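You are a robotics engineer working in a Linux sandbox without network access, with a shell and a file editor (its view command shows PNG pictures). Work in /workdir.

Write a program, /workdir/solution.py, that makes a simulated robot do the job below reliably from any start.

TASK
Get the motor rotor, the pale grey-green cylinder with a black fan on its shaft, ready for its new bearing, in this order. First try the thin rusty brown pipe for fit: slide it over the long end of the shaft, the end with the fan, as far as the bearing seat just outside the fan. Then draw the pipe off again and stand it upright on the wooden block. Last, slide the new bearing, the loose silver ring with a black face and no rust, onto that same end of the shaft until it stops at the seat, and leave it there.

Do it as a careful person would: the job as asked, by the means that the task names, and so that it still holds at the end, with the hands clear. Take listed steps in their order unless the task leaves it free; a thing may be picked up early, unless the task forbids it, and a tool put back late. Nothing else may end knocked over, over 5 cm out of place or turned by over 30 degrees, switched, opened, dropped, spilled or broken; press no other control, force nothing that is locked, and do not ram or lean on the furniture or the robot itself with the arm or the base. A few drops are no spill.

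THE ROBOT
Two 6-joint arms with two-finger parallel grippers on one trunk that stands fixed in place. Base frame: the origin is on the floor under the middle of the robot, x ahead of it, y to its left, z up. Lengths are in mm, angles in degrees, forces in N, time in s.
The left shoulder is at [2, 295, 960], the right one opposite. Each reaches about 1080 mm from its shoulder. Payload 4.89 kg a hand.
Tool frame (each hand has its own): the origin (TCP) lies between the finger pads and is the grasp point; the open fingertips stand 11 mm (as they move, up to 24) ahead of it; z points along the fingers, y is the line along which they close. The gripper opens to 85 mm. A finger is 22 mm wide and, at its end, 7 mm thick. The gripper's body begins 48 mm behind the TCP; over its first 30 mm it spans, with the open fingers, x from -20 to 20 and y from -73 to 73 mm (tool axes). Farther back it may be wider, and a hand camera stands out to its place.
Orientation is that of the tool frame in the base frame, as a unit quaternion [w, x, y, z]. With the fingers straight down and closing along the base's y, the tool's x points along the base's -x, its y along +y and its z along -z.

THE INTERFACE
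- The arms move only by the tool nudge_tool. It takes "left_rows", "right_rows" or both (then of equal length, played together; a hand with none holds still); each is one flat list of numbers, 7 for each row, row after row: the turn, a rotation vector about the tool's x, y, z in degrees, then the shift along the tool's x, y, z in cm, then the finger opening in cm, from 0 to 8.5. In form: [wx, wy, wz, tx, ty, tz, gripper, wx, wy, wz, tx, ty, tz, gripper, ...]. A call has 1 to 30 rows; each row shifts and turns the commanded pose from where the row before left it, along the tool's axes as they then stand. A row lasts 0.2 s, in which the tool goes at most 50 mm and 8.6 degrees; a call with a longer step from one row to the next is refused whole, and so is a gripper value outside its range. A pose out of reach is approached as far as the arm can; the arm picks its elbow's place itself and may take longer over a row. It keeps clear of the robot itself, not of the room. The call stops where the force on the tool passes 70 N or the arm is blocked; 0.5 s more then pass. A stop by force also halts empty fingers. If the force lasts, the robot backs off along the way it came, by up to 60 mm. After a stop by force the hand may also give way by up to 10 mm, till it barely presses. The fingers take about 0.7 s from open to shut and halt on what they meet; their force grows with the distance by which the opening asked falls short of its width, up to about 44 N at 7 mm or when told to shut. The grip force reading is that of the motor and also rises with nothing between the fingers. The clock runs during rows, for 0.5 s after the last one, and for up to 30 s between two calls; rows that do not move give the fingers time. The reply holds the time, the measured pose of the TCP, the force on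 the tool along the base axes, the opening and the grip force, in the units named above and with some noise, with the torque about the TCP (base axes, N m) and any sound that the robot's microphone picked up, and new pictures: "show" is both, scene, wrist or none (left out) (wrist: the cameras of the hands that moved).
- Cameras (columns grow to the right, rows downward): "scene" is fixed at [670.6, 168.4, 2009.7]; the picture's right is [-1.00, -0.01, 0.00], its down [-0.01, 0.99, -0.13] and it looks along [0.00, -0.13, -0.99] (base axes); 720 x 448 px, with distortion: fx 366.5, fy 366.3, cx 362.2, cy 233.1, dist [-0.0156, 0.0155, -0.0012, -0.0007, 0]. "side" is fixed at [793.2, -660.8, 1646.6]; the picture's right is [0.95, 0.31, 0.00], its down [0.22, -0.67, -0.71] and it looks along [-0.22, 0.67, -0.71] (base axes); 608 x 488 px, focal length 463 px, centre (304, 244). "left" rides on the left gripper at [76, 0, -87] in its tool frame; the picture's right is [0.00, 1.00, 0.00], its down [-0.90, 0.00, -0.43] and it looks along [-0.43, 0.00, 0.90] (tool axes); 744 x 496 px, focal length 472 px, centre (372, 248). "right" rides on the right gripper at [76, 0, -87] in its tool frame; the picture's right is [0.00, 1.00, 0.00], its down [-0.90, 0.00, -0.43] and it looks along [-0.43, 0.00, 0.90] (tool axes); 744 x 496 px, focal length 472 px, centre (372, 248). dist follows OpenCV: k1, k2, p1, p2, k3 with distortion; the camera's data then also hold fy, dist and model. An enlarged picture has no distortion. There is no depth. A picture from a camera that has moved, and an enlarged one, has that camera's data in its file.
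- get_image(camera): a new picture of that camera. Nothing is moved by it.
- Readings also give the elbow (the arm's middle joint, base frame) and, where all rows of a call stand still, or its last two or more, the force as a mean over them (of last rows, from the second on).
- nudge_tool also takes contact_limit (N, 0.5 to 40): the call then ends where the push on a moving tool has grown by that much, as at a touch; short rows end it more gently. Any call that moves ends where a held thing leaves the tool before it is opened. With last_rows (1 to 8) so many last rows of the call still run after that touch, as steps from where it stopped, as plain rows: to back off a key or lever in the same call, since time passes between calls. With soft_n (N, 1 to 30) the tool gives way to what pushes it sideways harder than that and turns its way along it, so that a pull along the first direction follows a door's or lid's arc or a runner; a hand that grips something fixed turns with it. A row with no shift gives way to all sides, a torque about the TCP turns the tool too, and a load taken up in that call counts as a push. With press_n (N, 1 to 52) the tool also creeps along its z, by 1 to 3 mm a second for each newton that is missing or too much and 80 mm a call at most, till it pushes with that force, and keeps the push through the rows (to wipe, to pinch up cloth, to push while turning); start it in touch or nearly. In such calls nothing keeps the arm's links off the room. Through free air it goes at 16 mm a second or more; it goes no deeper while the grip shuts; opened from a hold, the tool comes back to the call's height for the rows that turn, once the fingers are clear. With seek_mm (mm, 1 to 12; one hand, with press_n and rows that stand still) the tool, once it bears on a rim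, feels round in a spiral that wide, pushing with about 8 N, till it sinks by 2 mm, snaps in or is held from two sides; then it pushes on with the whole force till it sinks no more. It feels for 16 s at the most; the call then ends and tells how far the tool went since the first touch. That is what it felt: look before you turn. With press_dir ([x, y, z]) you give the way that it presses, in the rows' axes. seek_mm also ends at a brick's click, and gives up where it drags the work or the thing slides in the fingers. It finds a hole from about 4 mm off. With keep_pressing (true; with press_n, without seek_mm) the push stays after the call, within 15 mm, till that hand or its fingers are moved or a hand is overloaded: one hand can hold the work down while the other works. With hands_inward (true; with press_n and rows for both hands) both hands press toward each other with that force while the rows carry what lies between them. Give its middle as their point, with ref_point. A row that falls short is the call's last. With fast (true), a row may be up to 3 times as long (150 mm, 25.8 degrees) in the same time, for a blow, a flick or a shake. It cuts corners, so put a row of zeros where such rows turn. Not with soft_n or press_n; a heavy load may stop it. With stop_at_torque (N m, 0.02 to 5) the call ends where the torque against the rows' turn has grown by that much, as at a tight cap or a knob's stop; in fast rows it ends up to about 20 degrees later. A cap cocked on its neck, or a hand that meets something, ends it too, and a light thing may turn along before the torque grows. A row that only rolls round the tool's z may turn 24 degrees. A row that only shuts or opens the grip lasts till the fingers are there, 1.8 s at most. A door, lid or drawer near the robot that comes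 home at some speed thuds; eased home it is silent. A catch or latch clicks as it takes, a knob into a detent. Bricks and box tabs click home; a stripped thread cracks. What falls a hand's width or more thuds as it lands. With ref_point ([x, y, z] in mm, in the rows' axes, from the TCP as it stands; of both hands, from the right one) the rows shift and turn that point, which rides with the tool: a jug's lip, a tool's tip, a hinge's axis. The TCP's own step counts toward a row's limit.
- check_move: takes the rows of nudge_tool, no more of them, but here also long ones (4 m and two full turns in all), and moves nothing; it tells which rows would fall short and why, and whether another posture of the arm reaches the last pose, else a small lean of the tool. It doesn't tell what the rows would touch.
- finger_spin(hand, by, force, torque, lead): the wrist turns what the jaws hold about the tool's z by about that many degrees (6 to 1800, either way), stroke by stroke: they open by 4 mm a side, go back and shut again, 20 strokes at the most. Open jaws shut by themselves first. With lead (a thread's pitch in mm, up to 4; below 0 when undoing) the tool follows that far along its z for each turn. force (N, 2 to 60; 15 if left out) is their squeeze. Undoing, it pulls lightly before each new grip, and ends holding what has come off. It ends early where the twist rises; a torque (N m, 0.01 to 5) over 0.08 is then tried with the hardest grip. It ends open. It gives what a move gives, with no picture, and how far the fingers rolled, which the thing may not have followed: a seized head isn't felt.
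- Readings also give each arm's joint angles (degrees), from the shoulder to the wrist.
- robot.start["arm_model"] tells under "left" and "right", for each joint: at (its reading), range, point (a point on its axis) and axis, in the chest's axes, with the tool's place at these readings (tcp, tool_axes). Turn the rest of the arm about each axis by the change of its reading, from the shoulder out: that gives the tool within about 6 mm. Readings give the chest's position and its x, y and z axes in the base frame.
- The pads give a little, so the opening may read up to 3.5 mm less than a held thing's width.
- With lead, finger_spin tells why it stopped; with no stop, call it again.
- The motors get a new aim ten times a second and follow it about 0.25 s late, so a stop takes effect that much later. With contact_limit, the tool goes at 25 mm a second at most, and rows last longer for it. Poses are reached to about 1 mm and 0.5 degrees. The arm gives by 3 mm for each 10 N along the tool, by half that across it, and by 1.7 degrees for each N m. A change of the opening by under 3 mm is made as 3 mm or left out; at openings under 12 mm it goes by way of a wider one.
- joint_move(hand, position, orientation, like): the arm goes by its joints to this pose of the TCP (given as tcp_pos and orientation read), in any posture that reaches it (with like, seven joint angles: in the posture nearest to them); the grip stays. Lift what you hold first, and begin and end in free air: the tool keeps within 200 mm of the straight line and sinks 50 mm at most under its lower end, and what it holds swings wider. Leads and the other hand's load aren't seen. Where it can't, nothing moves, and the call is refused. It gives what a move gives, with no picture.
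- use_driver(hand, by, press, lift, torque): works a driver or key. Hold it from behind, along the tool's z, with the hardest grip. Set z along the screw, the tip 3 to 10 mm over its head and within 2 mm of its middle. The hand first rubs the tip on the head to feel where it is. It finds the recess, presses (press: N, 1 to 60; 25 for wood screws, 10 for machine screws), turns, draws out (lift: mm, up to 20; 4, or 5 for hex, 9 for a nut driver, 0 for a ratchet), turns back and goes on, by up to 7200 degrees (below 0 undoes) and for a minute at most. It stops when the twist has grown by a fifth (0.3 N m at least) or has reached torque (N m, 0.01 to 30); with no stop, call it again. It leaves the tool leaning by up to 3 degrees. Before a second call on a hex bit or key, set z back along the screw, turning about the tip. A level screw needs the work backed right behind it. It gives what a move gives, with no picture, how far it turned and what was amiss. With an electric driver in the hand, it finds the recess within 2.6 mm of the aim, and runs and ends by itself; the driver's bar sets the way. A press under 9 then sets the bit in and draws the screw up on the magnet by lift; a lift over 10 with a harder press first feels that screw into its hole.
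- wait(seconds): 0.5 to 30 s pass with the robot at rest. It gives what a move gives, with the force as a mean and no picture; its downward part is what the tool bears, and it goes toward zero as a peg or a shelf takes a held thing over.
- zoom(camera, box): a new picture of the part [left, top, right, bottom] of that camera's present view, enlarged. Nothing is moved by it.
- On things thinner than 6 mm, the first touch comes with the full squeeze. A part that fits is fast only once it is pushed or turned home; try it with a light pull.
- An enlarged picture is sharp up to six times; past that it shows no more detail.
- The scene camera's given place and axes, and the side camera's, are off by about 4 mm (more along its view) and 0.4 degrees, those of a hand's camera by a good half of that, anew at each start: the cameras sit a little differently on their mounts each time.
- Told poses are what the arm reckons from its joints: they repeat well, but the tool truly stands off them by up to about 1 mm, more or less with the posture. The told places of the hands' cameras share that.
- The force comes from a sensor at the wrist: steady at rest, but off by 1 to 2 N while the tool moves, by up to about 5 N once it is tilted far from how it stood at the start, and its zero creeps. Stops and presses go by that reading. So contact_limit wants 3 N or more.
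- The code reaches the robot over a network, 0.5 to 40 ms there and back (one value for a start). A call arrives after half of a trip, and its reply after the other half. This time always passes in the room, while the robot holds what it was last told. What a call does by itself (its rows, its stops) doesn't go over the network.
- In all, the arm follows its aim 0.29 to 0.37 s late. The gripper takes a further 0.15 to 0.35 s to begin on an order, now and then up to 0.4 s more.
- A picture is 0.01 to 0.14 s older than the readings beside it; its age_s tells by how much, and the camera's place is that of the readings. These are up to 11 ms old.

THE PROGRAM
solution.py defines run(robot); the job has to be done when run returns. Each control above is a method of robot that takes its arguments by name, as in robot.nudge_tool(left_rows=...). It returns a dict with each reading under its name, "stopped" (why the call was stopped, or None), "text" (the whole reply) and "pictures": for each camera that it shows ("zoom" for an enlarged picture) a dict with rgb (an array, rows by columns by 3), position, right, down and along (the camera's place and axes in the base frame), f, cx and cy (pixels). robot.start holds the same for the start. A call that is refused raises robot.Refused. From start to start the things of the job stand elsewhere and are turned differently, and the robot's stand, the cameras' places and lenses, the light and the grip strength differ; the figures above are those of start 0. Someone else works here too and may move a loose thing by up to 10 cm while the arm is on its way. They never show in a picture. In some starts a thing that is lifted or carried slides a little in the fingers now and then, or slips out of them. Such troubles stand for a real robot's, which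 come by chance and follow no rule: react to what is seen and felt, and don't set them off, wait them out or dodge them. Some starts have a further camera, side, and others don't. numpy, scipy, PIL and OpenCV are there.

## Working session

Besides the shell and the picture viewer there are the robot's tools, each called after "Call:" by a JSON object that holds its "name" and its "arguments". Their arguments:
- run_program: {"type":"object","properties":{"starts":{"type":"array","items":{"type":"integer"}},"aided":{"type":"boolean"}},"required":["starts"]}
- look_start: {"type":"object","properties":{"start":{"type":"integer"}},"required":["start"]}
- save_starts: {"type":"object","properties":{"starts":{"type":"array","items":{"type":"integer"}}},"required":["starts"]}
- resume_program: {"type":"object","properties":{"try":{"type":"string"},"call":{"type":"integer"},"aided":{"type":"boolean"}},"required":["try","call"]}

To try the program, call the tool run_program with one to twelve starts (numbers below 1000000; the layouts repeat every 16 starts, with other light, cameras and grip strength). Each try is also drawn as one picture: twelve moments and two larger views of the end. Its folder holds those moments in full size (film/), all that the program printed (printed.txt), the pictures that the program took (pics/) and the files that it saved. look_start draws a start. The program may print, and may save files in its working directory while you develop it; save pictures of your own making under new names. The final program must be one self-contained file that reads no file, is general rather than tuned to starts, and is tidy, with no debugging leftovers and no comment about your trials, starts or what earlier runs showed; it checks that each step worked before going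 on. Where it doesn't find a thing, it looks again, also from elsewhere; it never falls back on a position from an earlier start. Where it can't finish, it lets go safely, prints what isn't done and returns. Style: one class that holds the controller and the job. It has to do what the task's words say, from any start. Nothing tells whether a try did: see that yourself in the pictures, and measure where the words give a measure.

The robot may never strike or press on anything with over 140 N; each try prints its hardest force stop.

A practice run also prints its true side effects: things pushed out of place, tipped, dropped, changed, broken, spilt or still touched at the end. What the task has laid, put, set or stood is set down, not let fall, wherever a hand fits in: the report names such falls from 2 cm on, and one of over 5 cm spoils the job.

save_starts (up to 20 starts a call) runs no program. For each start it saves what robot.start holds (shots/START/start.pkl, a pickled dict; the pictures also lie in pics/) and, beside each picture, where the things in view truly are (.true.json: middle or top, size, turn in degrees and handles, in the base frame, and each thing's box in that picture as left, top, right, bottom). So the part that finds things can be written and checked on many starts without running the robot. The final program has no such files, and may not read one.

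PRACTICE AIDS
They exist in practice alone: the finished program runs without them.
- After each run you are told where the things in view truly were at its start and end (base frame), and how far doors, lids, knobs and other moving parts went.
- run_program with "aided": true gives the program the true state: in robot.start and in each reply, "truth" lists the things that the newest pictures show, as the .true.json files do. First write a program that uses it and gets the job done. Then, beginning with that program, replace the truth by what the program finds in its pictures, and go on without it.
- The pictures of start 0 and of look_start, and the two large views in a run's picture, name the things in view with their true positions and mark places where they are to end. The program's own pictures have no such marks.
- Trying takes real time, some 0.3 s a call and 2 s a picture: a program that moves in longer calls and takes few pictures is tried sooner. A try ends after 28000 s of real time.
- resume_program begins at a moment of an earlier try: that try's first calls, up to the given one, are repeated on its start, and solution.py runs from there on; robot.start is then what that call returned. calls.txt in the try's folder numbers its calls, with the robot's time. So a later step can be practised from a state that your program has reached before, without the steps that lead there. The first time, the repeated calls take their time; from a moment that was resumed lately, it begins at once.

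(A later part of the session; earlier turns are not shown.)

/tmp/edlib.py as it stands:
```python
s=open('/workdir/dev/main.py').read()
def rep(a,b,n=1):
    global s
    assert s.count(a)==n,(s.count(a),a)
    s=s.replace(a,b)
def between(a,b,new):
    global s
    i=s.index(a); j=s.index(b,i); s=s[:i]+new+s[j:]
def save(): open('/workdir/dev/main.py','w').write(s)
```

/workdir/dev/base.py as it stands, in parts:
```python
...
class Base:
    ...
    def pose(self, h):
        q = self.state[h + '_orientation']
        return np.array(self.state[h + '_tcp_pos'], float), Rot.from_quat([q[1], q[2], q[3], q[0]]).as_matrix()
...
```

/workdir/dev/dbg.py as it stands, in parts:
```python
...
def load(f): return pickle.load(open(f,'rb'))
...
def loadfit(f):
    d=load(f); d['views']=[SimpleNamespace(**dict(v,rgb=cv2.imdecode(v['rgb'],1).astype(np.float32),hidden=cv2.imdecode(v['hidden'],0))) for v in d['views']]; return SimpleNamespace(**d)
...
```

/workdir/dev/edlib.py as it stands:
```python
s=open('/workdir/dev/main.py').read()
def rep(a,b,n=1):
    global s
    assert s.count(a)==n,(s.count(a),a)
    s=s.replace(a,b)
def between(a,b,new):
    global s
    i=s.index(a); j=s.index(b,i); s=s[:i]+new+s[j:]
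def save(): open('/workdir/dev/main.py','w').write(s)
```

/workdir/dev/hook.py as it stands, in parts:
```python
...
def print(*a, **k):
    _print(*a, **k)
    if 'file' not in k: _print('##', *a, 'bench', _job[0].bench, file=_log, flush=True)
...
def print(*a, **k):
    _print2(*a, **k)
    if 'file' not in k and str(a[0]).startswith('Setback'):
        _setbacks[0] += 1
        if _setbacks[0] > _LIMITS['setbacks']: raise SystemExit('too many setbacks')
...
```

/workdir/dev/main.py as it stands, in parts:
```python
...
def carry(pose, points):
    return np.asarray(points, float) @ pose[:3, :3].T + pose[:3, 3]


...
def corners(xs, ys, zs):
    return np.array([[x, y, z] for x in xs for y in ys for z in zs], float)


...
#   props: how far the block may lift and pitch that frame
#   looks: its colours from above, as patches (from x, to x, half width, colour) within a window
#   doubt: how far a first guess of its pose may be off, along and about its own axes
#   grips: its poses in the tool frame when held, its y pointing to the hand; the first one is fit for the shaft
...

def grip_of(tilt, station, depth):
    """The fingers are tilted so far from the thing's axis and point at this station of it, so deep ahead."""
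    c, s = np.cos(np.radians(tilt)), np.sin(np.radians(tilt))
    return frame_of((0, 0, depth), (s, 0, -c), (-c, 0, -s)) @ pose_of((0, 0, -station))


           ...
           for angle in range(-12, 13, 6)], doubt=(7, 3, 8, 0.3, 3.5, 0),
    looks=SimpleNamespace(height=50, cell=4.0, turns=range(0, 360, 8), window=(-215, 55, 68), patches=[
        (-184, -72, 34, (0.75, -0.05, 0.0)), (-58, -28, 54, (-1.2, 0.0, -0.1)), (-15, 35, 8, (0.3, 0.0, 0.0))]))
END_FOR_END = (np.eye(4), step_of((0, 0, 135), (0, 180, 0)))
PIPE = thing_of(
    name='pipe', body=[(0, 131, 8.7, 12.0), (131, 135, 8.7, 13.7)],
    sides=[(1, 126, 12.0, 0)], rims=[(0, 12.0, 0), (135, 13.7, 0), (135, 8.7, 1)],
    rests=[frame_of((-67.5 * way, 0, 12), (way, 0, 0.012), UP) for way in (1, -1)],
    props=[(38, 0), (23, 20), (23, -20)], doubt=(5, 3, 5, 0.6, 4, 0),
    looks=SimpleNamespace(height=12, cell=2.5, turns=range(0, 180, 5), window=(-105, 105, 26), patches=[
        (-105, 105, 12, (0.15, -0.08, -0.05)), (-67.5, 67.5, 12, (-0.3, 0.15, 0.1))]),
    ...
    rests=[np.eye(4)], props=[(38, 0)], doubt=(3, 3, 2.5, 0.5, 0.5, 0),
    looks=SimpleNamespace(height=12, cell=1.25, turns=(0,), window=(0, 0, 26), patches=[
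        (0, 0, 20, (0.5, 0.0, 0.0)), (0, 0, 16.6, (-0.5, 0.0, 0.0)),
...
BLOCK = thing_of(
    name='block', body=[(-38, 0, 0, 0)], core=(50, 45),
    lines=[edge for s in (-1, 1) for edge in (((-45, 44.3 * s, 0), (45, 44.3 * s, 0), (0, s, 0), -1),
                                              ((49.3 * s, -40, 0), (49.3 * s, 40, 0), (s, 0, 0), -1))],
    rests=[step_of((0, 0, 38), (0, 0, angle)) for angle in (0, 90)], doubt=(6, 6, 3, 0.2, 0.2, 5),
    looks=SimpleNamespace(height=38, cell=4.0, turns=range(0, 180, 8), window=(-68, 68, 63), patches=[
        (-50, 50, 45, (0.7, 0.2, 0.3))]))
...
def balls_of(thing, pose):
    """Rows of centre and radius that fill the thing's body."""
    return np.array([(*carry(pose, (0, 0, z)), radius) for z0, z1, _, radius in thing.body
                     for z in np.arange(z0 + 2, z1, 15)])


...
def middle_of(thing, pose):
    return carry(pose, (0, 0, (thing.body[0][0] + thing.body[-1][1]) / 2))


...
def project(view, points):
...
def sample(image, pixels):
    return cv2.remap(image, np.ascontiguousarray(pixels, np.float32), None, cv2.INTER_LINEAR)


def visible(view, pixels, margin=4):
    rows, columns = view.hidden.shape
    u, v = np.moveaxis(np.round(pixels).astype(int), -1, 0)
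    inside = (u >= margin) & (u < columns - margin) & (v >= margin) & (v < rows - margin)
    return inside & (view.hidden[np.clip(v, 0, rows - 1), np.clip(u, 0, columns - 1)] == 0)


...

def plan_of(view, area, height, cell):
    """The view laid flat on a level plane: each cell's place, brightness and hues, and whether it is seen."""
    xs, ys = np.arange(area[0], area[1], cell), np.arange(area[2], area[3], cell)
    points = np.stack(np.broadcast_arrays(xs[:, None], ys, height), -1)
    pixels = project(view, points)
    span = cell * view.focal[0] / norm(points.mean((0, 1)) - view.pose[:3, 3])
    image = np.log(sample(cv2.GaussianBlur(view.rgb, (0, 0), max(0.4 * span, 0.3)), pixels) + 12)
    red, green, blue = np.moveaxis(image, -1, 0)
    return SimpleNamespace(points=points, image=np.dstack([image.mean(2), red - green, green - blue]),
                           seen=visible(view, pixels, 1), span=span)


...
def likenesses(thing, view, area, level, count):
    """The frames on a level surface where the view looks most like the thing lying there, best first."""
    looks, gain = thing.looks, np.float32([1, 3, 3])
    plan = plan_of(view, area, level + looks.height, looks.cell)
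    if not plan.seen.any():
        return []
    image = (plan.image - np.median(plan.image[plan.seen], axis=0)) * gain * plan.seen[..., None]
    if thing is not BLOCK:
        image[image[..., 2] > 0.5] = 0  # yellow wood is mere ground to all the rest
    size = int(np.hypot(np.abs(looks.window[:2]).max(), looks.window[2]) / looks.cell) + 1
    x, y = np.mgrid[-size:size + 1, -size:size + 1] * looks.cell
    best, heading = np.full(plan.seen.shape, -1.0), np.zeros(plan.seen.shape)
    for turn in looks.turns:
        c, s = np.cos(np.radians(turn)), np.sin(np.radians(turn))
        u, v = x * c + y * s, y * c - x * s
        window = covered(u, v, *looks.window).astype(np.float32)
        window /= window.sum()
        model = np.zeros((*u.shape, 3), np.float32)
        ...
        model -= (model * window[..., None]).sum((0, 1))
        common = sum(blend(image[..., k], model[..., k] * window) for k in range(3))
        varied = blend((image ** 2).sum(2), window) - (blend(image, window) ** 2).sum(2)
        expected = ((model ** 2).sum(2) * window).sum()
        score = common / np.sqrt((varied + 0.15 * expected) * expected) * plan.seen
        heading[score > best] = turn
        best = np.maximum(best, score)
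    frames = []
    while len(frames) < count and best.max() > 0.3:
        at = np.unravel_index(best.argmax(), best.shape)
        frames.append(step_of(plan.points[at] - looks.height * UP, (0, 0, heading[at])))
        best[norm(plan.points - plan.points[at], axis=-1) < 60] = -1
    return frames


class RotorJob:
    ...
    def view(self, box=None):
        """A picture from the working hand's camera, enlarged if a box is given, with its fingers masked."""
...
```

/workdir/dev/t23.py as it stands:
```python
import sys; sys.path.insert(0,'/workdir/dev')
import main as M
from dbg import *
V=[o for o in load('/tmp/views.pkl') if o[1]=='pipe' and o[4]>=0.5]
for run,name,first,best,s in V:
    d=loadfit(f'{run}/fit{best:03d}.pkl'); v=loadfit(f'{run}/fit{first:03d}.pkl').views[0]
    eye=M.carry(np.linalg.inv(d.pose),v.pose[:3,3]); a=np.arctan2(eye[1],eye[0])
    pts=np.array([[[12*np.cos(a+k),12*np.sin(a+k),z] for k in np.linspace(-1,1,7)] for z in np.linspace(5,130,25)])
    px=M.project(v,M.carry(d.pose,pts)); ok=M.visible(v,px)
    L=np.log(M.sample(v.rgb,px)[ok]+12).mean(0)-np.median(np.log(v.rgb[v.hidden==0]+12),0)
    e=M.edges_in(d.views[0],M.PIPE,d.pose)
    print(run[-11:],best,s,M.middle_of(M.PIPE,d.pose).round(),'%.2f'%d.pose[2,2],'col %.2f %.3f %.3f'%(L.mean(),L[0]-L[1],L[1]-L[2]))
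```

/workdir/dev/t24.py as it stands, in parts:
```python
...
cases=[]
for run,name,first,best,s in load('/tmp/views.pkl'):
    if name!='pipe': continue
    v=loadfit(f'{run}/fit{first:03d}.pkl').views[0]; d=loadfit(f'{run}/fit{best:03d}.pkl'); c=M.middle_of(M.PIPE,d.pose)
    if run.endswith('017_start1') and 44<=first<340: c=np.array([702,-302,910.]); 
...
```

```bash
cd /workdir; for s in 0 1 2 4 5; do echo "== $s"; cut -c1-170 runs/017_start$s/printed.txt | head -30; done; cat dev/lg.sh; python3 - <<'EOF'
import json
d=json.load(open('/workdir/shots/0/pics/000_scene.true.json'))
print([ (t['name'],t.get('size')) for t in (d if isinstance(d,list) else d.get('things',d))])
EOF
```

```text
== 0
Done: surveying the bench.
INJECT pipe follow<follow<travel row 0/30 at [-134.  102.   58.] up 0.02 width 0.0
Setback: the pipe has left the fingers.
LIES pipe [-146.  122.   13.] tilt 89 yaw 2.0
INJECT pipe follow<follow<travel row 7/30 at [-109.   33.   62.] up 0.06 width 0.0
Setback: the pipe has left the fingers.
LIES pipe [-130.   57.   13.] tilt 89 yaw 2.0
Setback: the pipe is not seen where it should be.
Setback: the pipe has left the fingers.
Done: trying the pipe on the shaft.
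Done: standing the pipe on the block.
INJECT bearing follow<follow<travel row 10/16 at [ 10. -70. 112.] up 0.35 width 0.0
Setback: the bearing has left the fingers.
LIES bearing [  5. -35.   6.] tilt 0 yaw -78.0
DRAGGED [50.  4.  0.]
Setback: there is no free way for the hand.
Setback: there is no free way for the hand.
Setback: there is no free way for the hand.
Setback: there is no free way for the hand.
Setback: there is no free way for the hand.
Setback: there is no free way for the hand.
Setback: there is no free way for the hand.
Setback: there is no free way for the hand.
Setback: there is no free way for the hand.
Setback: there is no free way for the hand.
too many setbacks
== 1
Done: surveying the bench.
Done: trying the pipe on the shaft.
INJECT pipe follow<follow<travel row 9/30 at [ -85. -131.  105.] up 0.17 width 0.0
Setback: the pipe has left the fingers.
LIES pipe [ -88. -117.   50.] tilt 90 yaw -28.0
OFF pipe [-150.  752.  -39.]
Setback: the pipe is not seen where it should be.
OFF pipe [-150.  744.  -39.]
Setback: the pipe is not seen where it should be.
OFF pipe [-147.  752.  -49.]
Setback: the pipe is out of reach.
OFF pipe [-150.  693.  -39.]
Setback: the pipe is not seen where it should be.
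OFF pipe [-149.  702.  -42.]
Setback: the pipe is not seen where it should be.
INJECT pipe follow<follow<feel row 9/19 at [-109. -114.  103.] up 1.00 width 23.9
Setback: the pipe found no footing where it should.
INJECT pipe follow<follow<travel row 2/30 at [-132.  -83.  130.] up 0.96 width 0.0
Setback: the pipe has left the fingers.
Not done: standing the pipe on the block.
Not done: sliding the bearing to its seat.
Not done: seeing that the pipe still stands.
== 2
Done: surveying the bench.
INJECT pipe follow<follow<travel row 17/30 at [-82. -73.  68.] up 0.12 width 23.1
Setback: the hand did not get where it was sent.
INJECT pipe follow<follow<travel row 17/22 at [-141.  108.   71.] up 0.03 width 0.0
Setback: the pipe has left the fingers.
LIES pipe [-140.  129.   13.] tilt 89 yaw 2.0
Setback: the pipe has left the fingers.
Done: trying the pipe on the shaft.
Done: standing the pipe on the block.
Setback: the bearing has left the fingers.
INJECT bearing follow<follow<feel row 2/10 at [ -0. -54.  70.] up 0.17 width 0.0
Setback: the bearing has left the fingers.
LIES bearing [-15. -90.   6.] tilt 180 yaw -66.0
INJECT bearing follow<follow<feel row 6/13 at [  0. -32.  67.] up 0.17 width 40.0
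LIES bearing [ -1. -35.  67.] tilt 84 yaw -11.0
INJECT bearing follow<follow<feel row 3/7 at [ -0. -29.  66.] up 0.17 width 39.6
INJECT bearing follow<follow<feel row 3/7 at [ -0. -26.  66.] up 0.16 width 39.6
INJECT bearing follow<follow<feel row 3/30 at [ -0. -19.  65.] up 0.16 width 39.6
Setback: no stop was met on the shaft.
INJECT bearing follow<follow<feel row 0/14 at [ -0. -26.  66.] up 0.16 width 39.6
INJECT bearing follow<follow<travel row 0/28 at [ -1. -26. 110.] up 0.16 width 0.0
Setback: the bearing has left the fingers.
LIES bearing [ -3. -17.  64.] tilt 100 yaw 151.0
Setback: the bearing was not found.
too many looks
== 4
Done: surveying the bench.
INJECT pipe follow<follow<travel row 26/30 at [   2. -140.   71.] up 0.16 width 0.0
Setback: the pipe has left the fingers.
LIES pipe [ -20. -115.   13.] tilt 89 yaw -165.0
Setback: the fingers did not get round the pipe.
Setback: the fingers did not get round the pipe.
Setback: the fingers did not get round the pipe.
Setback: the fingers did not get round the pipe.
Setback: the fingers did not get round the pipe.
Setback: the fingers did not get round the pipe.
Setback: the fingers did not get round the pipe.
Not done: trying the pipe on the shaft.
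Not done: standing the pipe on the block.
Not done: sliding the bearing to its seat.
Not done: seeing that the pipe still stands.
== 5
Done: surveying the bench.
INJECT pipe follow<follow<travel row 7/30 at [-108.   30.   63.] up 0.05 width 0.0
Setback: the pipe has left the fingers.
LIES pipe [-105.   61.   13.] tilt 89 yaw -175.0
Setback: the pipe has left the fingers.
Setback: the pipe has left the fingers.
Setback: the fingers did not get round the pipe.
Setback: the fingers did not get round the pipe.
Setback: the pipe is out of reach.
Setback: the pipe is not seen where it should be.
Setback: the fingers did not get round the pipe.
Not done: trying the pipe on the shaft.
Not done: standing the pipe on the block.
Not done: sliding the bearing to its seat.
Not done: seeing that the pipe still stands.
#!/bin/sh
# usage: lg.sh RUN FROM TO [all]
awk -v a=$2 -v b=$3 '/^ *[0-9]+\.[0-9] [lr] /{t=$1} t>=a&&t<=b' /workdir/runs/$1/log.txt | if [ -z "$4" ]; then grep -v "recognise\|guesses\| like \|look_at"; else cat; fi | sed 's/follow<//g; s/ stopped in row/ row/; s/ bench 8.*//; s/(right hand).*//; s/  */ /g; s/, /,/g' | cut -c1-165
[('steel drift pipe', [28.0, 28.0, 135.0]), ('front bearing seat', [42.0, 42.0]), ('hardwood block', [90.0, 80.0]), ('new bearing', [40.0, 40.0, 12.0])]
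```

```bash
cd /workdir; dev/lg.sh 017_start5 150 600 | grep -n "close_on\|##\|confirm" | cut -c1-150 | head -50; cat /tmp/bash_jobs.1000/94525bccc422/stdout
```

```text
2: fit088 pipe confirm<grasp<pick s=0.73 at [786.9 -19.6 872.2] z [0.082,-0.997,0.013] moved [-0.26 0.14 0.61 0.07 0.21]
3: 165.8 r move<close_on<grasp n=1 at [782.4,-56.7,934.4] F=[0.2,0.1,-0.1] w=37.9 q=[26,54,46,94,121,115] 
4: 168.9 r feel<close_on<grasp n=12 at [789.8,-79.7,895.6] F=[1.1,-0.2,0.2] w=37.9 q=[24,54,51,101,121,113] 
5: 171.1 r feel<close_on<grasp n=18 at [789.9,-79.3,888.4] F=[0.9,-0.6,0.7] w=38.4 q=[24,54,52,101,121,113] STOP row 8 
6: 172.0 r move<close_on<grasp n=1 at [789.8,-78.1,889.7] F=[0.8,-0.1,-0.6] w=37.9 q=[24,54,51,101,121,113] 
7: 173.5 r set_fingers<close_on<grasp n=1 at [789.9,-78.0,889.7] F=[0.9,-0.3,-0.3] w=24.0 q=[24,54,51,101,121,113] 
9:## Setback: the pipe has left the fingers.
12: fit129 pipe confirm<grasp<drag_clear s=0.71 at [826.4 -14.1 872.2] z [0.12,-0.993,0.013] moved [-0.98 -0. 1.27 -0.23 0.16]
13: 224.5 r move<close_on<grasp n=1 at [828.5,-159.8,937.5] F=[-0.7,0.5,0.6] w=37.7 q=[5,40,73,126,75,-93] 
14: 227.6 r feel<close_on<grasp n=12 at [838.1,-147.5,896.7] F=[-1.1,-0.2,1.2] w=37.7 q=[6,43,72,130,76,-92] 
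15: 229.6 r feel<close_on<grasp n=18 at [837.7,-147.4,890.3] F=[-0.5,0.4,2.1] w=37.7 q=[6,44,73,131,76,-92] STOP row 7 
16: 230.5 r move<close_on<grasp n=1 at [838.0,-147.5,890.8] F=[-2.6,1.0,0.0] w=37.2 q=[6,44,73,131,76,-92] 
17: 231.8 r set_fingers<close_on<grasp n=1 at [838.9,-148.2,891.4] F=[0.0,0.0,0.9] w=27.6 q=[6,44,73,131,76,-92] 
19:## Setback: the fingers did not get round the pipe.
22: fit159 pipe confirm<grasp<drag_clear s=0.76 at [826.3 -13.9 871.7] z [0.122,-0.992,0.016] moved [-0.01 0.04 0.61 0.03 0.2 ]
23: 276.4 r move<close_on<grasp n=1 at [828.7,-159.6,938.6] F=[-1.0,0.0,1.1] w=37.9 q=[5,40,72,126,76,-93] 
24: 279.5 r feel<close_on<grasp n=12 at [838.2,-147.2,895.7] F=[-0.7,0.0,0.7] w=37.9 q=[6,44,72,130,75,-92] 
25: 281.1 r feel<close_on<grasp n=18 at [837.9,-147.3,891.1] F=[-0.6,0.0,1.2] w=37.7 q=[6,44,73,131,75,-92] STOP row 6 
26: 282.1 r move<close_on<grasp n=1 at [838.4,-147.4,891.8] F=[-3.0,0.8,-0.1] w=37.2 q=[6,44,73,131,75,-92] 
27: 283.4 r set_fingers<close_on<grasp n=1 at [839.4,-147.6,892.4] F=[-0.1,0.5,1.8] w=28.1 q=[6,44,72,131,75,-92] 
29:## Setback: the fingers did not get round the pipe.
31:## Setback: the pipe is out of reach.
33: fit217 pipe confirm<grasp<drag_clear s=0.47 at [826.6 -16.8 871.5] z [0.117,-0.992,0.049] moved [-0.47 -0.69 2.75 0.52 0.79]
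34:## Setback: the pipe is not seen where it should be.
37: fit255 pipe confirm<grasp<drag_clear s=0.56 at [827. -17.9 869.4] z [0.121,-0.99,0.07] moved [-1.34 -1.42 4.54 0.2 2.14]
38: 415.0 r move<close_on<grasp n=1 at [834.5,-144.9,943.8] F=[-0.3,-0.2,0.5] w=37.9 q=[7,44,61,112,79,-90] 
39: 418.3 r feel<close_on<grasp n=12 at [839.1,-135.6,903.5] F=[-1.4,0.5,1.0] w=37.9 q=[8,46,63,117,79,-90] mouth [-44.77 -24.99 58.58] STOP row 12 
41:## Setback: the fingers did not get round the pipe.
44:## Not done: trying the pipe on the shaft.
45:## Not done: standing the pipe on the block.
46:## Not done: sliding the bearing to its seat.
47:## Not done: seeing that the pipe still stands.
```

```bash
cat /tmp/bash_jobs.1000/94525bccc422/stdout
```

```text
015_start14:56  0.31 0.34 | 0.41 0.38 | 0.33 0.34 | 0.44 0.33 | 0.45 0.37
015_start14:85  0.35 0.34 | 0.41 0.39 | 0.37 0.34 | 0.41 0.32 | 0.42 0.34
015_start14:114  0.35 0.34 | 0.40 0.39 | 0.37 0.34 | 0.40 0.32 | 0.42 0.34
015_start14:143  0.34 0.34 | 0.39 0.39 | 0.37 0.34 | 0.41 0.31 | 0.42 0.34
015_start14:172  0.35 0.34 | 0.41 0.39 | 0.37 0.34 | 0.41 0.30 | 0.43 0.34
015_start14:201  0.34 0.34 | 0.41 0.38 | 0.37 0.34 | 0.40 0.31 | 0.43 0.33
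015_start14:230  0.35 0.34 | 0.41 0.39 | 0.37 0.34 | 0.41 0.00 | 0.43 0.33
/017_start0:150  0.45 0.38 | 0.46 0.40 | 0.45 0.38 | 0.46 0.00 | 0.47 0.00
/017_start1:44  0.30 0.00 | 0.36 0.30 | 0.37 0.00 | 0.38 0.00 | 0.37 0.00
/017_start1:53  0.00 0.00 | 0.32 0.33 | 0.34 0.00 | 0.30 0.00 | 0.33 0.00
/017_start1:85  0.00 0.32 | 0.00 0.34 | 0.00 0.35 | 0.00 0.35 | 0.00 0.35
/017_start1:119 absent 0.00 0.45 | 0.00 0.45 | 0.00 0.45 | 0.00 0.47 | 0.00 0.44
/017_start1:173 absent 0.00 0.45 | 0.00 0.45 | 0.00 0.45 | 0.00 0.46 | 0.00 0.44
/017_start1:181 absent 0.00 0.45 | 0.00 0.45 | 0.00 0.46 | 0.00 0.47 | 0.00 0.45
/017_start1:271 absent 0.00 0.45 | 0.00 0.44 | 0.00 0.45 | 0.00 0.46 | 0.00 0.44
/017_start1:281 absent 0.00 0.46 | 0.00 0.45 | 0.00 0.46 | 0.00 0.42 | 0.00 0.42
/017_start4:137  0.49 0.32 | 0.50 0.00 | 0.49 0.32 | 0.40 0.30 | 0.49 0.32
/017_start4:180  0.51 0.00 | 0.51 0.00 | 0.51 0.00 | 0.40 0.31 | 0.48 0.34
/017_start5:151  0.40 0.32 | 0.46 0.37 | 0.40 0.32 | 0.44 0.30 | 0.47 0.33
/017_start5:181  0.37 0.33 | 0.46 0.37 | 0.37 0.33 | 0.44 0.31 | 0.47 0.34
/017_start6:55  0.38 0.34 | 0.40 0.34 | 0.37 0.32 | 0.30 0.35 | 0.42 0.33
/017_start6:70  0.39 0.34 | 0.41 0.33 | 0.39 0.32 | 0.31 0.32 | 0.40 0.33
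/017_start8:103  0.46 0.00 | 0.47 0.31 | 0.46 0.00 | 0.36 0.31 | 0.46 0.31
scene15/  0.50 0.42 | 0.50 0.42 | 0.50 0.42 | 0.49 0.42 | 0.50 0.42
scene6/d  0.53 0.44 | 0.54 0.44 | 0.56 0.44 | 0.60 0.42 | 0.56 0.44
drop8/d  0.41 0.37 | 0.41 0.36 | 0.42 0.38 | 0.39 0.37 | 0.42 0.37
shot42  0.58 0.47 | 0.58 0.47 | 0.58 0.47 | 0.57 0.48 | 0.58 0.47
138 [[0.4 0.2]
 [0.4 0.3]
 [0.4 0.2]
 [0.4 0.1]
 [0.4 0.2]]
```

```bash
cd /workdir/dev; export OMP_NUM_THREADS=1; python3 t23.py > /tmp/t23.txt; awk '{print}' /tmp/t23.txt | awk '$(NF-4)>0.8 || $3<0.66' | head -50; wc -l /tmp/t23.txt
```

```text
015_start10 74 0.94 [ 731. -251.  966.] 1.00 col -0.59 0.163 0.184
015_start11 71 0.91 [ 729. -299.  966.] 1.00 col -0.23 0.172 0.193
015_start12 191 0.85 [ 732. -352.  966.] 1.00 col -0.22 0.168 0.210
015_start13 90 0.93 [ 730. -301.  966.] 1.00 col -0.23 0.163 0.206
015_start15 73 0.94 [ 731. -302.  965.] 1.00 col -0.54 0.158 0.186
015_start16 78 0.94 [ 730. -302.  966.] 1.00 col -0.57 0.157 0.178
/015_start9 96 0.94 [ 730. -300.  966.] 1.00 col -0.55 0.166 0.182
/016_start8 20 0.52 [ 748. -121.  877.] 0.01 col -0.42 0.099 0.065
/017_start1 119 0.6 [554. 502. 872.] 0.01 col -0.52 0.148 0.481
/017_start1 131 0.55 [553. 448. 871.] 0.01 col -0.60 0.156 0.514
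/017_start1 139 0.55 [553. 418. 871.] 0.01 col -0.63 0.161 0.524
/017_start1 150 0.51 [555. 418. 871.] 0.01 col -0.62 0.152 0.428
/017_start1 173 0.62 [553. 502. 872.] 0.01 col -0.54 0.144 0.474
/017_start1 181 0.64 [553. 440. 871.] 0.01 col -0.58 0.156 0.506
/017_start1 196 0.56 [553. 411. 871.] 0.01 col -0.63 0.164 0.525
/017_start1 207 0.63 [556. 448. 860.] -0.08 col -0.87 -0.085 0.114
/017_start1 216 0.56 [553. 413. 870.] 0.01 col -0.61 0.157 0.532
/017_start1 242 0.56 [555. 387. 868.] -0.02 col -0.56 0.157 0.494
/017_start1 260 0.56 [510. 714. 869.] 0.01 col -0.49 0.003 0.009
/017_start1 272 0.54 [554. 478. 871.] 0.01 col -0.49 0.139 0.441
/017_start1 288 0.57 [554. 398. 868.] -0.03 col -0.47 0.146 0.482
/017_start1 303 0.58 [553. 367. 871.] 0.01 col -0.60 0.158 0.506
/017_start1 337 0.52 [ 697. -263.  898.] 0.39 col -0.06 0.131 0.160
/017_start3 60 0.5 [ 861. -322.  952.] 0.13 col -0.38 0.061 0.026
/017_start3 196 0.86 [ 730. -298.  964.] 1.00 col -0.24 0.155 0.198
/017_start5 127 0.65 [835. -80. 873.] 0.01 col -0.56 0.093 0.062
/017_start6 214 0.9 [ 733. -354.  966.] 1.00 col -0.23 0.167 0.212
/017_start8 29 0.59 [ 759. -370.  899.] -0.20 col 0.35 0.104 0.169
/017_start8 360 0.93 [ 780. -351.  965.] 1.00 col -0.60 0.165 0.188
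99 /tmp/t23.txt
```

```bash
cd /workdir/dev; awk '{printf "%s %s s=%s up=%s rust %.3f\n",$1,$2,$3,$(NF-4),$(NF-1)-$NF/2}' /tmp/t23.txt | sort -k6 -n | head -30; python3 - <<'EOF'
import cv2
a=cv2.imread('/workdir/shots/3/pics/000_scene.png'); cv2.imwrite('/tmp/m.png',cv2.resize(a[20:400,100:640],None,fx=3,fy=3,interpolation=cv2.INTER_CUBIC))
EOF
```

```text
/017_start1 228 s=0.73 up=-0.10 rust -0.145
/017_start1 207 s=0.63 up=-0.08 rust -0.142
/017_start1 216 s=0.56 up=0.01 rust -0.109
/017_start1 131 s=0.55 up=0.01 rust -0.101
/017_start1 139 s=0.55 up=0.01 rust -0.101
/017_start1 196 s=0.56 up=0.01 rust -0.099
/017_start1 181 s=0.64 up=0.01 rust -0.097
/017_start1 288 s=0.57 up=-0.03 rust -0.095
/017_start1 303 s=0.58 up=0.01 rust -0.095
/017_start1 173 s=0.62 up=0.01 rust -0.093
/017_start1 119 s=0.6 up=0.01 rust -0.092
/017_start1 299 s=0.66 up=-0.12 rust -0.092
/017_start1 242 s=0.56 up=-0.02 rust -0.090
/017_start1 272 s=0.54 up=0.01 rust -0.081
/017_start1 150 s=0.51 up=0.01 rust -0.062
/017_start1 260 s=0.56 up=0.01 rust -0.001
/017_start8 29 s=0.59 up=-0.20 rust 0.019
/017_start1 155 s=0.66 up=0.01 rust 0.021
/017_start3 60 s=0.5 up=0.13 rust 0.048
/017_start1 337 s=0.52 up=0.39 rust 0.051
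/017_start3 196 s=0.86 up=1.00 rust 0.056
015_start14 117 s=0.79 up=0.01 rust 0.058
/017_start0 122 s=0.89 up=0.01 rust 0.059
/017_start3 28 s=0.77 up=0.01 rust 0.059
/016_start4 20 s=0.66 up=0.01 rust 0.060
/017_start0 120 s=0.85 up=0.02 rust 0.060
015_start13 90 s=0.93 up=1.00 rust 0.060
015_start14 204 s=0.83 up=0.01 rust 0.060
/017_start6 214 s=0.9 up=1.00 rust 0.061
015_start14 147 s=0.81 up=0.02 rust 0.061
```

View /tmp/m.png

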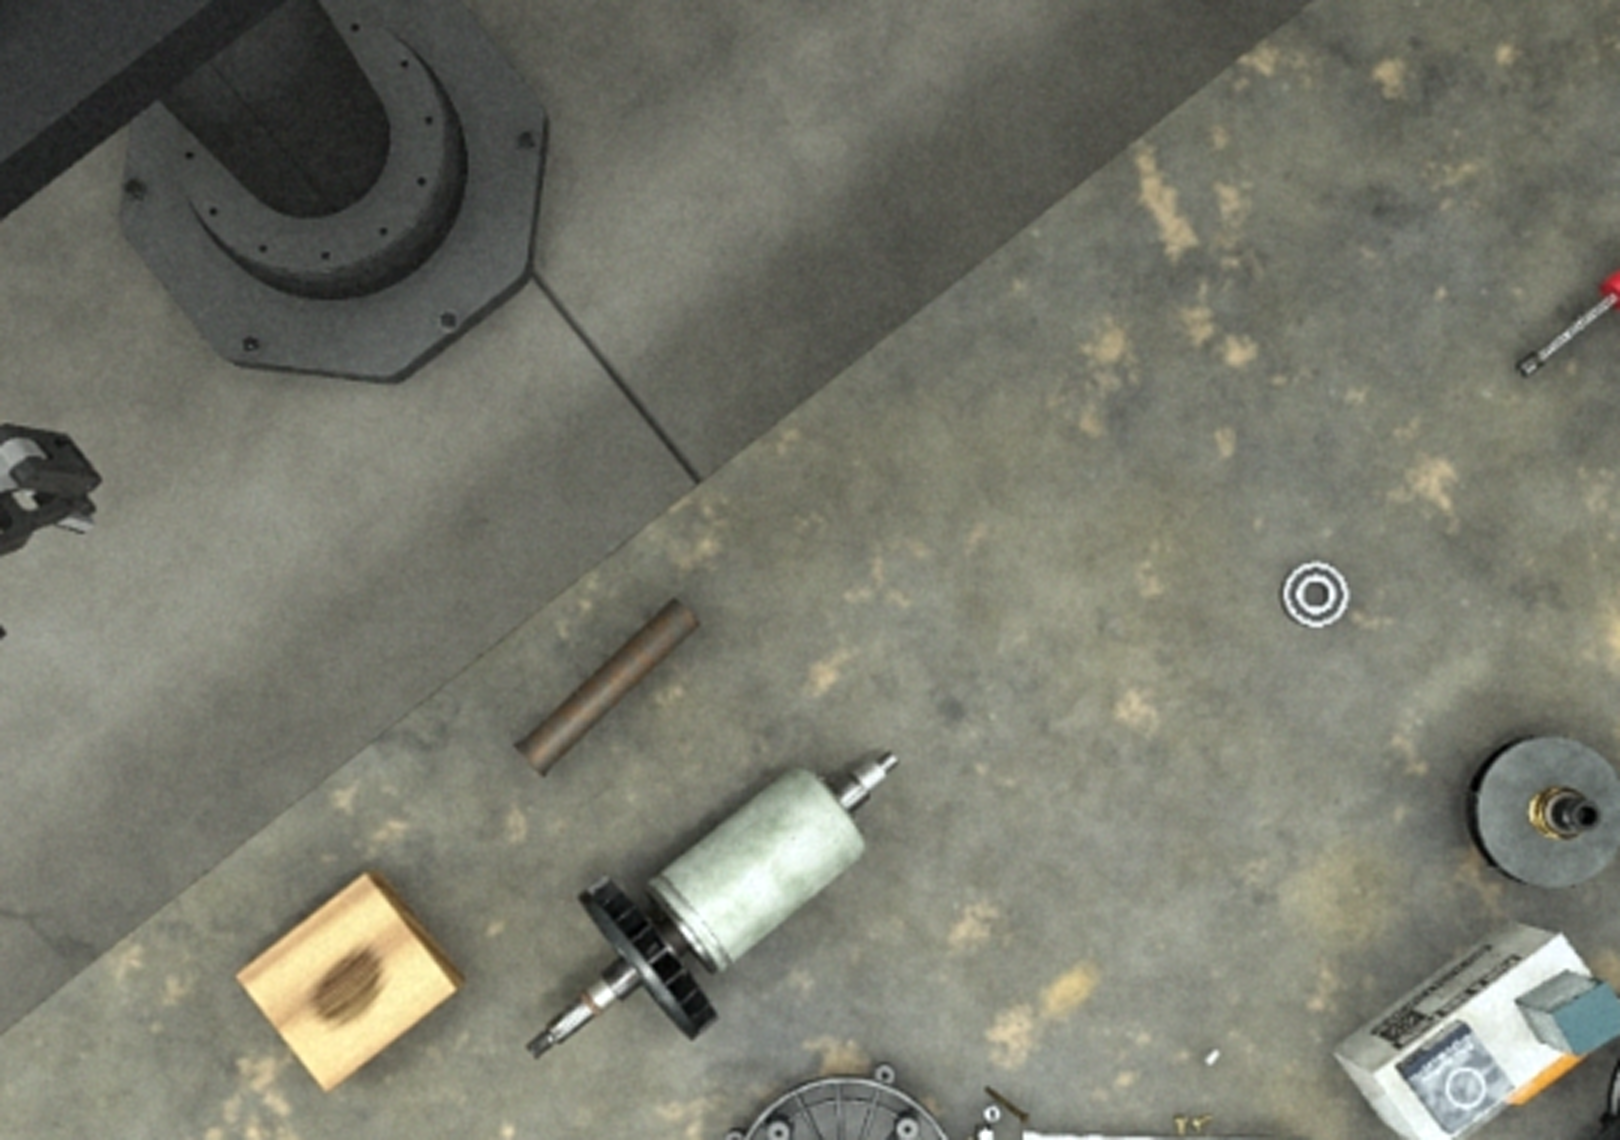

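```bash
cd /workdir/dev; export OMP_NUM_THREADS=1; cp main.py main_v4.py; python3 - <<'EOF'
from edlib import *
import edlib
rep("""#   looks: its colours from above, as patches (from x, to x, half width, colour) within a window
""","""#   looks: its colours from above, as patches (from x, to x, half width, colour) within a window;
#          what is darker, brighter or yellower than its range counts as mere ground
""")
rep("turns=range(0, 360, 8), window=(-215, 55, 68), patches=[\n","turns=range(0, 360, 8), window=(-215, 55, 68), patches=[\n")
rep("""    looks=SimpleNamespace(height=50, cell=4.0, turns=range(0, 360, 8), window=(-215, 55, 68), patches=[""",
    """    looks=looks_of(height=50, cell=4.0, turns=range(0, 360, 8), window=(-215, 55, 68), patches=[""")
rep("""    looks=SimpleNamespace(height=12, cell=2.5, turns=range(0, 180, 5), window=(-105, 105, 26), patches=[""",
    """    looks=looks_of(height=12, cell=2.5, turns=range(0, 180, 5), window=(-105, 105, 26), greys=(-1.0, 0.3), patches=[""")
rep("""    looks=SimpleNamespace(height=12, cell=1.25,""","""    looks=looks_of(height=12, cell=1.25,""")
rep("""    looks=SimpleNamespace(height=38, cell=4.0, turns=range(0, 180, 8), window=(-68, 68, 63), patches=[""",
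    """    looks=looks_of(height=38, cell=4.0, turns=range(0, 180, 8), window=(-68, 68, 63), yellow=np.inf, patches=[""")
rep("""def grip_of(""","""def looks_of(greys=(-np.inf, np.inf), yellow=0.17, **more):
    return SimpleNamespace(greys=greys, yellow=yellow, **more)


def grip_of(""")
rep("""#   looks: its colours from above, as patches (from x, to x, half width, colour) within a window;
#          what is darker, brighter or yellower than its range counts as mere ground
""","""#   looks: its colours from above, as patches (from x, to x, half width, colour) within a window;
#          what lies outside its range of greys, or is too yellow for it, counts as mere ground
""")
rep("""    image = (plan.image - np.median(plan.image[plan.seen], axis=0)) * gain * plan.seen[..., None]
    if thing is not BLOCK:
        image[image[..., 2] > 0.5] = 0  # yellow wood is mere ground to all the rest
""","""    image = plan.image - np.median(plan.image[plan.seen], axis=0)
    ground = (image[..., 0] < looks.greys[0]) | (image[..., 0] > looks.greys[1]) | (image[..., 2] > looks.yellow)
    image *= gain * (plan.seen & ~ground)[..., None]
""")
rep("best.max() > 0.3:","best.max() > 0.27:")
rep("""    image = np.log(sample(cv2.GaussianBlur(view.rgb, (0, 0), max(0.4 * span, 0.3)), pixels) + 12)
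    red, green, blue = np.moveaxis(image, -1, 0)
    return SimpleNamespace(points=points, image=np.dstack([image.mean(2), red - green, green - blue]),
                           seen=visible(view, pixels, 1), span=span)
""","""    image = colours_of(sample(cv2.GaussianBlur(view.rgb, (0, 0), max(0.4 * span, 0.3)), pixels))
    return SimpleNamespace(points=points, image=image, seen=visible(view, pixels, 1), span=span)
""")
rep("""def plan_of(view, area, height, cell):
    \"\"\"The view laid flat on a level plane: each cell's place, brightness and hues, and whether it is seen.\"\"\"
""","""def colours_of(rgb):
    \"\"\"Brightness, redness and yellowness, on scales where a change of light only shifts them.\"\"\"
    red, green, blue = np.moveaxis(np.log(rgb + 12), -1, 0)
    return np.stack([(red + green + blue) / 3, red - green, green - blue], -1)


def rusty(view, pose):
    \"\"\"Whether the view is rust brown, rather than grey or wooden, where the pipe would be at this pose.\"\"\"
    pixels = project(view, balls_of(PIPE, pose)[None, :, :3])
    patch = colours_of(sample(cv2.GaussianBlur(view.rgb, (0, 0), 3), pixels))[visible(view, pixels)]
    tints = (patch - np.median(colours_of(view.rgb)[view.hidden == 0], axis=0)) @ (0, 1, -0.5)
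    return len(tints) > 2 and np.median(tints) > 0.03


def plan_of(view, area, height, cell):
    \"\"\"The view laid flat on a level plane: each cell's place and colour, and whether it is seen.\"\"\"
""")
save()
EOF
cat > t26.py <<'EOF'
import sys; sys.path.insert(0,'/workdir/dev')
import main as M, inspect
from dbg import *
g=dict(vars(M)); exec(inspect.getsource(M.rusty).replace("return len(tints) > 2 and np.median(tints) > 0.03","return np.median(tints) if len(tints) > 2 else -9"),g)
out=[]
for run,name,first,best,s in [o for o in load('/tmp/views.pkl') if o[1]=='pipe' and o[4]>=0.4]:
    d=loadfit(f'{run}/fit{best:03d}.pkl'); v=loadfit(f'{run}/fit{first:03d}.pkl').views[0]
    out.append((round(float(g['rusty'](v,d.pose)),3),run[-11:],best,s,M.middle_of(M.PIPE,d.pose).round().tolist(),round(d.pose[2,2],2)))
for o in sorted(out)[12:45]: print(*o)
print(sorted(out)[-1])
EOF
python3 t26.py
```

```text
0.006 /017_start8 29 0.59 [759.0, -370.0, 899.0] -0.2
0.007 /017_start1 260 0.56 [510.0, 714.0, 869.0] 0.01
0.01 /017_start1 256 0.43 [469.0, 568.0, 868.0] 0.01
0.01 /017_start1 314 0.49 [507.0, 575.0, 869.0] 0.01
0.013 /017_start1 299 0.66 [557.0, 383.0, 859.0] -0.12
0.014 /017_start1 131 0.55 [553.0, 448.0, 871.0] 0.01
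0.017 /016_start4 35 0.46 [1121.0, -323.0, 878.0] 0.01
0.019 /017_start1 181 0.64 [553.0, 440.0, 871.0] 0.01
0.019 /017_start1 303 0.58 [553.0, 367.0, 871.0] 0.01
0.021 /017_start1 150 0.51 [555.0, 418.0, 871.0] 0.01
0.022 /017_start1 288 0.57 [554.0, 398.0, 868.0] -0.03
0.025 /017_start1 196 0.56 [553.0, 411.0, 871.0] 0.01
0.027 /017_start1 242 0.56 [555.0, 387.0, 868.0] -0.02
0.03 /017_start1 65 0.42 [659.0, -305.0, 890.0] -0.39
0.036 /017_start1 155 0.66 [568.0, 492.0, 871.0] 0.01
0.037 /017_start1 95 0.42 [642.0, -320.0, 897.0] -0.19
0.056 /017_start0 87 0.75 [711.0, -130.0, 872.0] 0.01
0.059 /017_start1 337 0.52 [697.0, -263.0, 898.0] 0.39
0.059 /017_start2 54 0.69 [650.0, -58.0, 870.0] 0.01
0.062 015_start12 83 0.81 [692.0, -118.0, 871.0] 0.01
0.062 016_start16 26 0.81 [696.0, -68.0, 871.0] 0.01
0.063 /017_start0 122 0.89 [713.0, -25.0, 872.0] 0.01
0.063 /017_start1 349 0.85 [703.0, -305.0, 909.0] 0.02
0.063 /017_start8 360 0.93 [780.0, -351.0, 965.0] 1.0
0.063 015_start14 62 0.72 [789.0, -146.0, 872.0] 0.01
0.064 015_start16 23 0.79 [696.0, -68.0, 871.0] 0.01
0.065 /017_start6 214 0.9 [733.0, -354.0, 966.0] 1.0
0.066 /017_start5 254 0.72 [833.0, -80.0, 875.0] 0.07
0.066 /017_start8 40 0.85 [748.0, -117.0, 872.0] 0.01
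0.066 015_start13 22 0.82 [696.0, -67.0, 872.0] 0.01
0.066 015_start14 30 0.83 [697.0, -67.0, 872.0] 0.01
0.066 015_start14 233 0.8 [788.0, -147.0, 872.0] 0.01
0.067 /017_start0 31 0.82 [697.0, -68.0, 872.0] 0.01
(0.093, '/017_start4', 319, 0.86, [823.0, -353.0, 871.0], np.float64(0.02))
```

```bash
cd /workdir/dev; export OMP_NUM_THREADS=1; python3 - <<'EOF'
from edlib import *
between("def rusty(","def plan_of(",'''def rusty(view, pose):
    """Whether the view is rust brown, rather than grey or wooden, where the pipe would be at this pose."""
    pixels = project(view, carry(pose, corners((-6, 0, 6), (-6, 0, 6), range(10, 130, 5))))[None]
    patch = colours_of(sample(view.rgb, pixels))[visible(view, pixels)]
    tints = (patch - np.median(colours_of(view.rgb)[view.hidden == 0], axis=0)) @ (0, 1, -0.5)
    return len(tints) > 20 and tints.mean() > 0.035


''')
save()
EOF
sed -i 's/"return len(tints) > 2 and np.median(tints) > 0.03","return np.median(tints) if len(tints) > 2 else -9"/"return len(tints) > 20 and tints.mean() > 0.035","return tints.mean() if len(tints) > 20 else -9"/' t26.py; python3 t26.py
```

```text
-0.106 /017_start1 303 0.58 [553.0, 367.0, 871.0] 0.01
-0.098 /017_start1 288 0.57 [554.0, 398.0, 868.0] -0.03
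-0.09 /017_start1 150 0.51 [555.0, 418.0, 871.0] 0.01
-0.07 /017_start1 249 0.48 [566.0, 405.0, 873.0] 0.01
-0.021 /017_start1 114 0.49 [754.0, -91.0, 871.0] 0.01
-0.016 /017_start1 269 0.45 [756.0, -91.0, 871.0] 0.01
-0.011 /017_start1 169 0.46 [756.0, -92.0, 871.0] 0.01
0.004 /017_start1 325 0.49 [453.0, 716.0, 876.0] 0.01
0.008 /017_start1 260 0.56 [510.0, 714.0, 869.0] 0.01
0.01 /017_start1 256 0.43 [469.0, 568.0, 868.0] 0.01
0.01 /017_start1 314 0.49 [507.0, 575.0, 869.0] 0.01
0.016 /016_start4 35 0.46 [1121.0, -323.0, 878.0] 0.01
0.024 /017_start8 29 0.59 [759.0, -370.0, 899.0] -0.2
0.025 /017_start1 155 0.66 [568.0, 492.0, 871.0] 0.01
0.033 /017_start1 95 0.42 [642.0, -320.0, 897.0] -0.19
0.037 /017_start1 65 0.42 [659.0, -305.0, 890.0] -0.39
0.045 /017_start1 337 0.52 [697.0, -263.0, 898.0] 0.39
0.056 /017_start3 60 0.5 [861.0, -322.0, 952.0] 0.13
0.061 015_start14 147 0.81 [788.0, -147.0, 873.0] 0.02
0.061 015_start14 175 0.79 [788.0, -147.0, 872.0] 0.01
0.062 /017_start0 120 0.85 [713.0, -25.0, 871.0] 0.02
0.062 /017_start0 122 0.89 [713.0, -25.0, 872.0] 0.01
0.062 /017_start0 151 0.89 [717.0, -20.0, 871.0] 0.01
0.062 015_start14 62 0.72 [789.0, -146.0, 872.0] 0.01
0.062 015_start14 233 0.8 [788.0, -147.0, 872.0] 0.01
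0.063 015_start14 117 0.79 [788.0, -147.0, 873.0] 0.01
0.063 015_start14 204 0.83 [788.0, -147.0, 873.0] 0.01
0.064 015_start14 88 0.85 [788.0, -147.0, 873.0] 0.01
0.069 /016_start4 20 0.66 [691.0, -121.0, 873.0] 0.01
0.069 /017_start2 54 0.69 [650.0, -58.0, 870.0] 0.01
0.069 015_start12 83 0.81 [692.0, -118.0, 871.0] 0.01
0.069 015_start15 73 0.94 [731.0, -302.0, 965.0] 1.0
0.07 015_start12 47 0.79 [693.0, -118.0, 871.0] 0.01
(0.087, '/017_start2', 86, 0.75, [811.0, -318.0, 872.0], np.float64(0.01))
```

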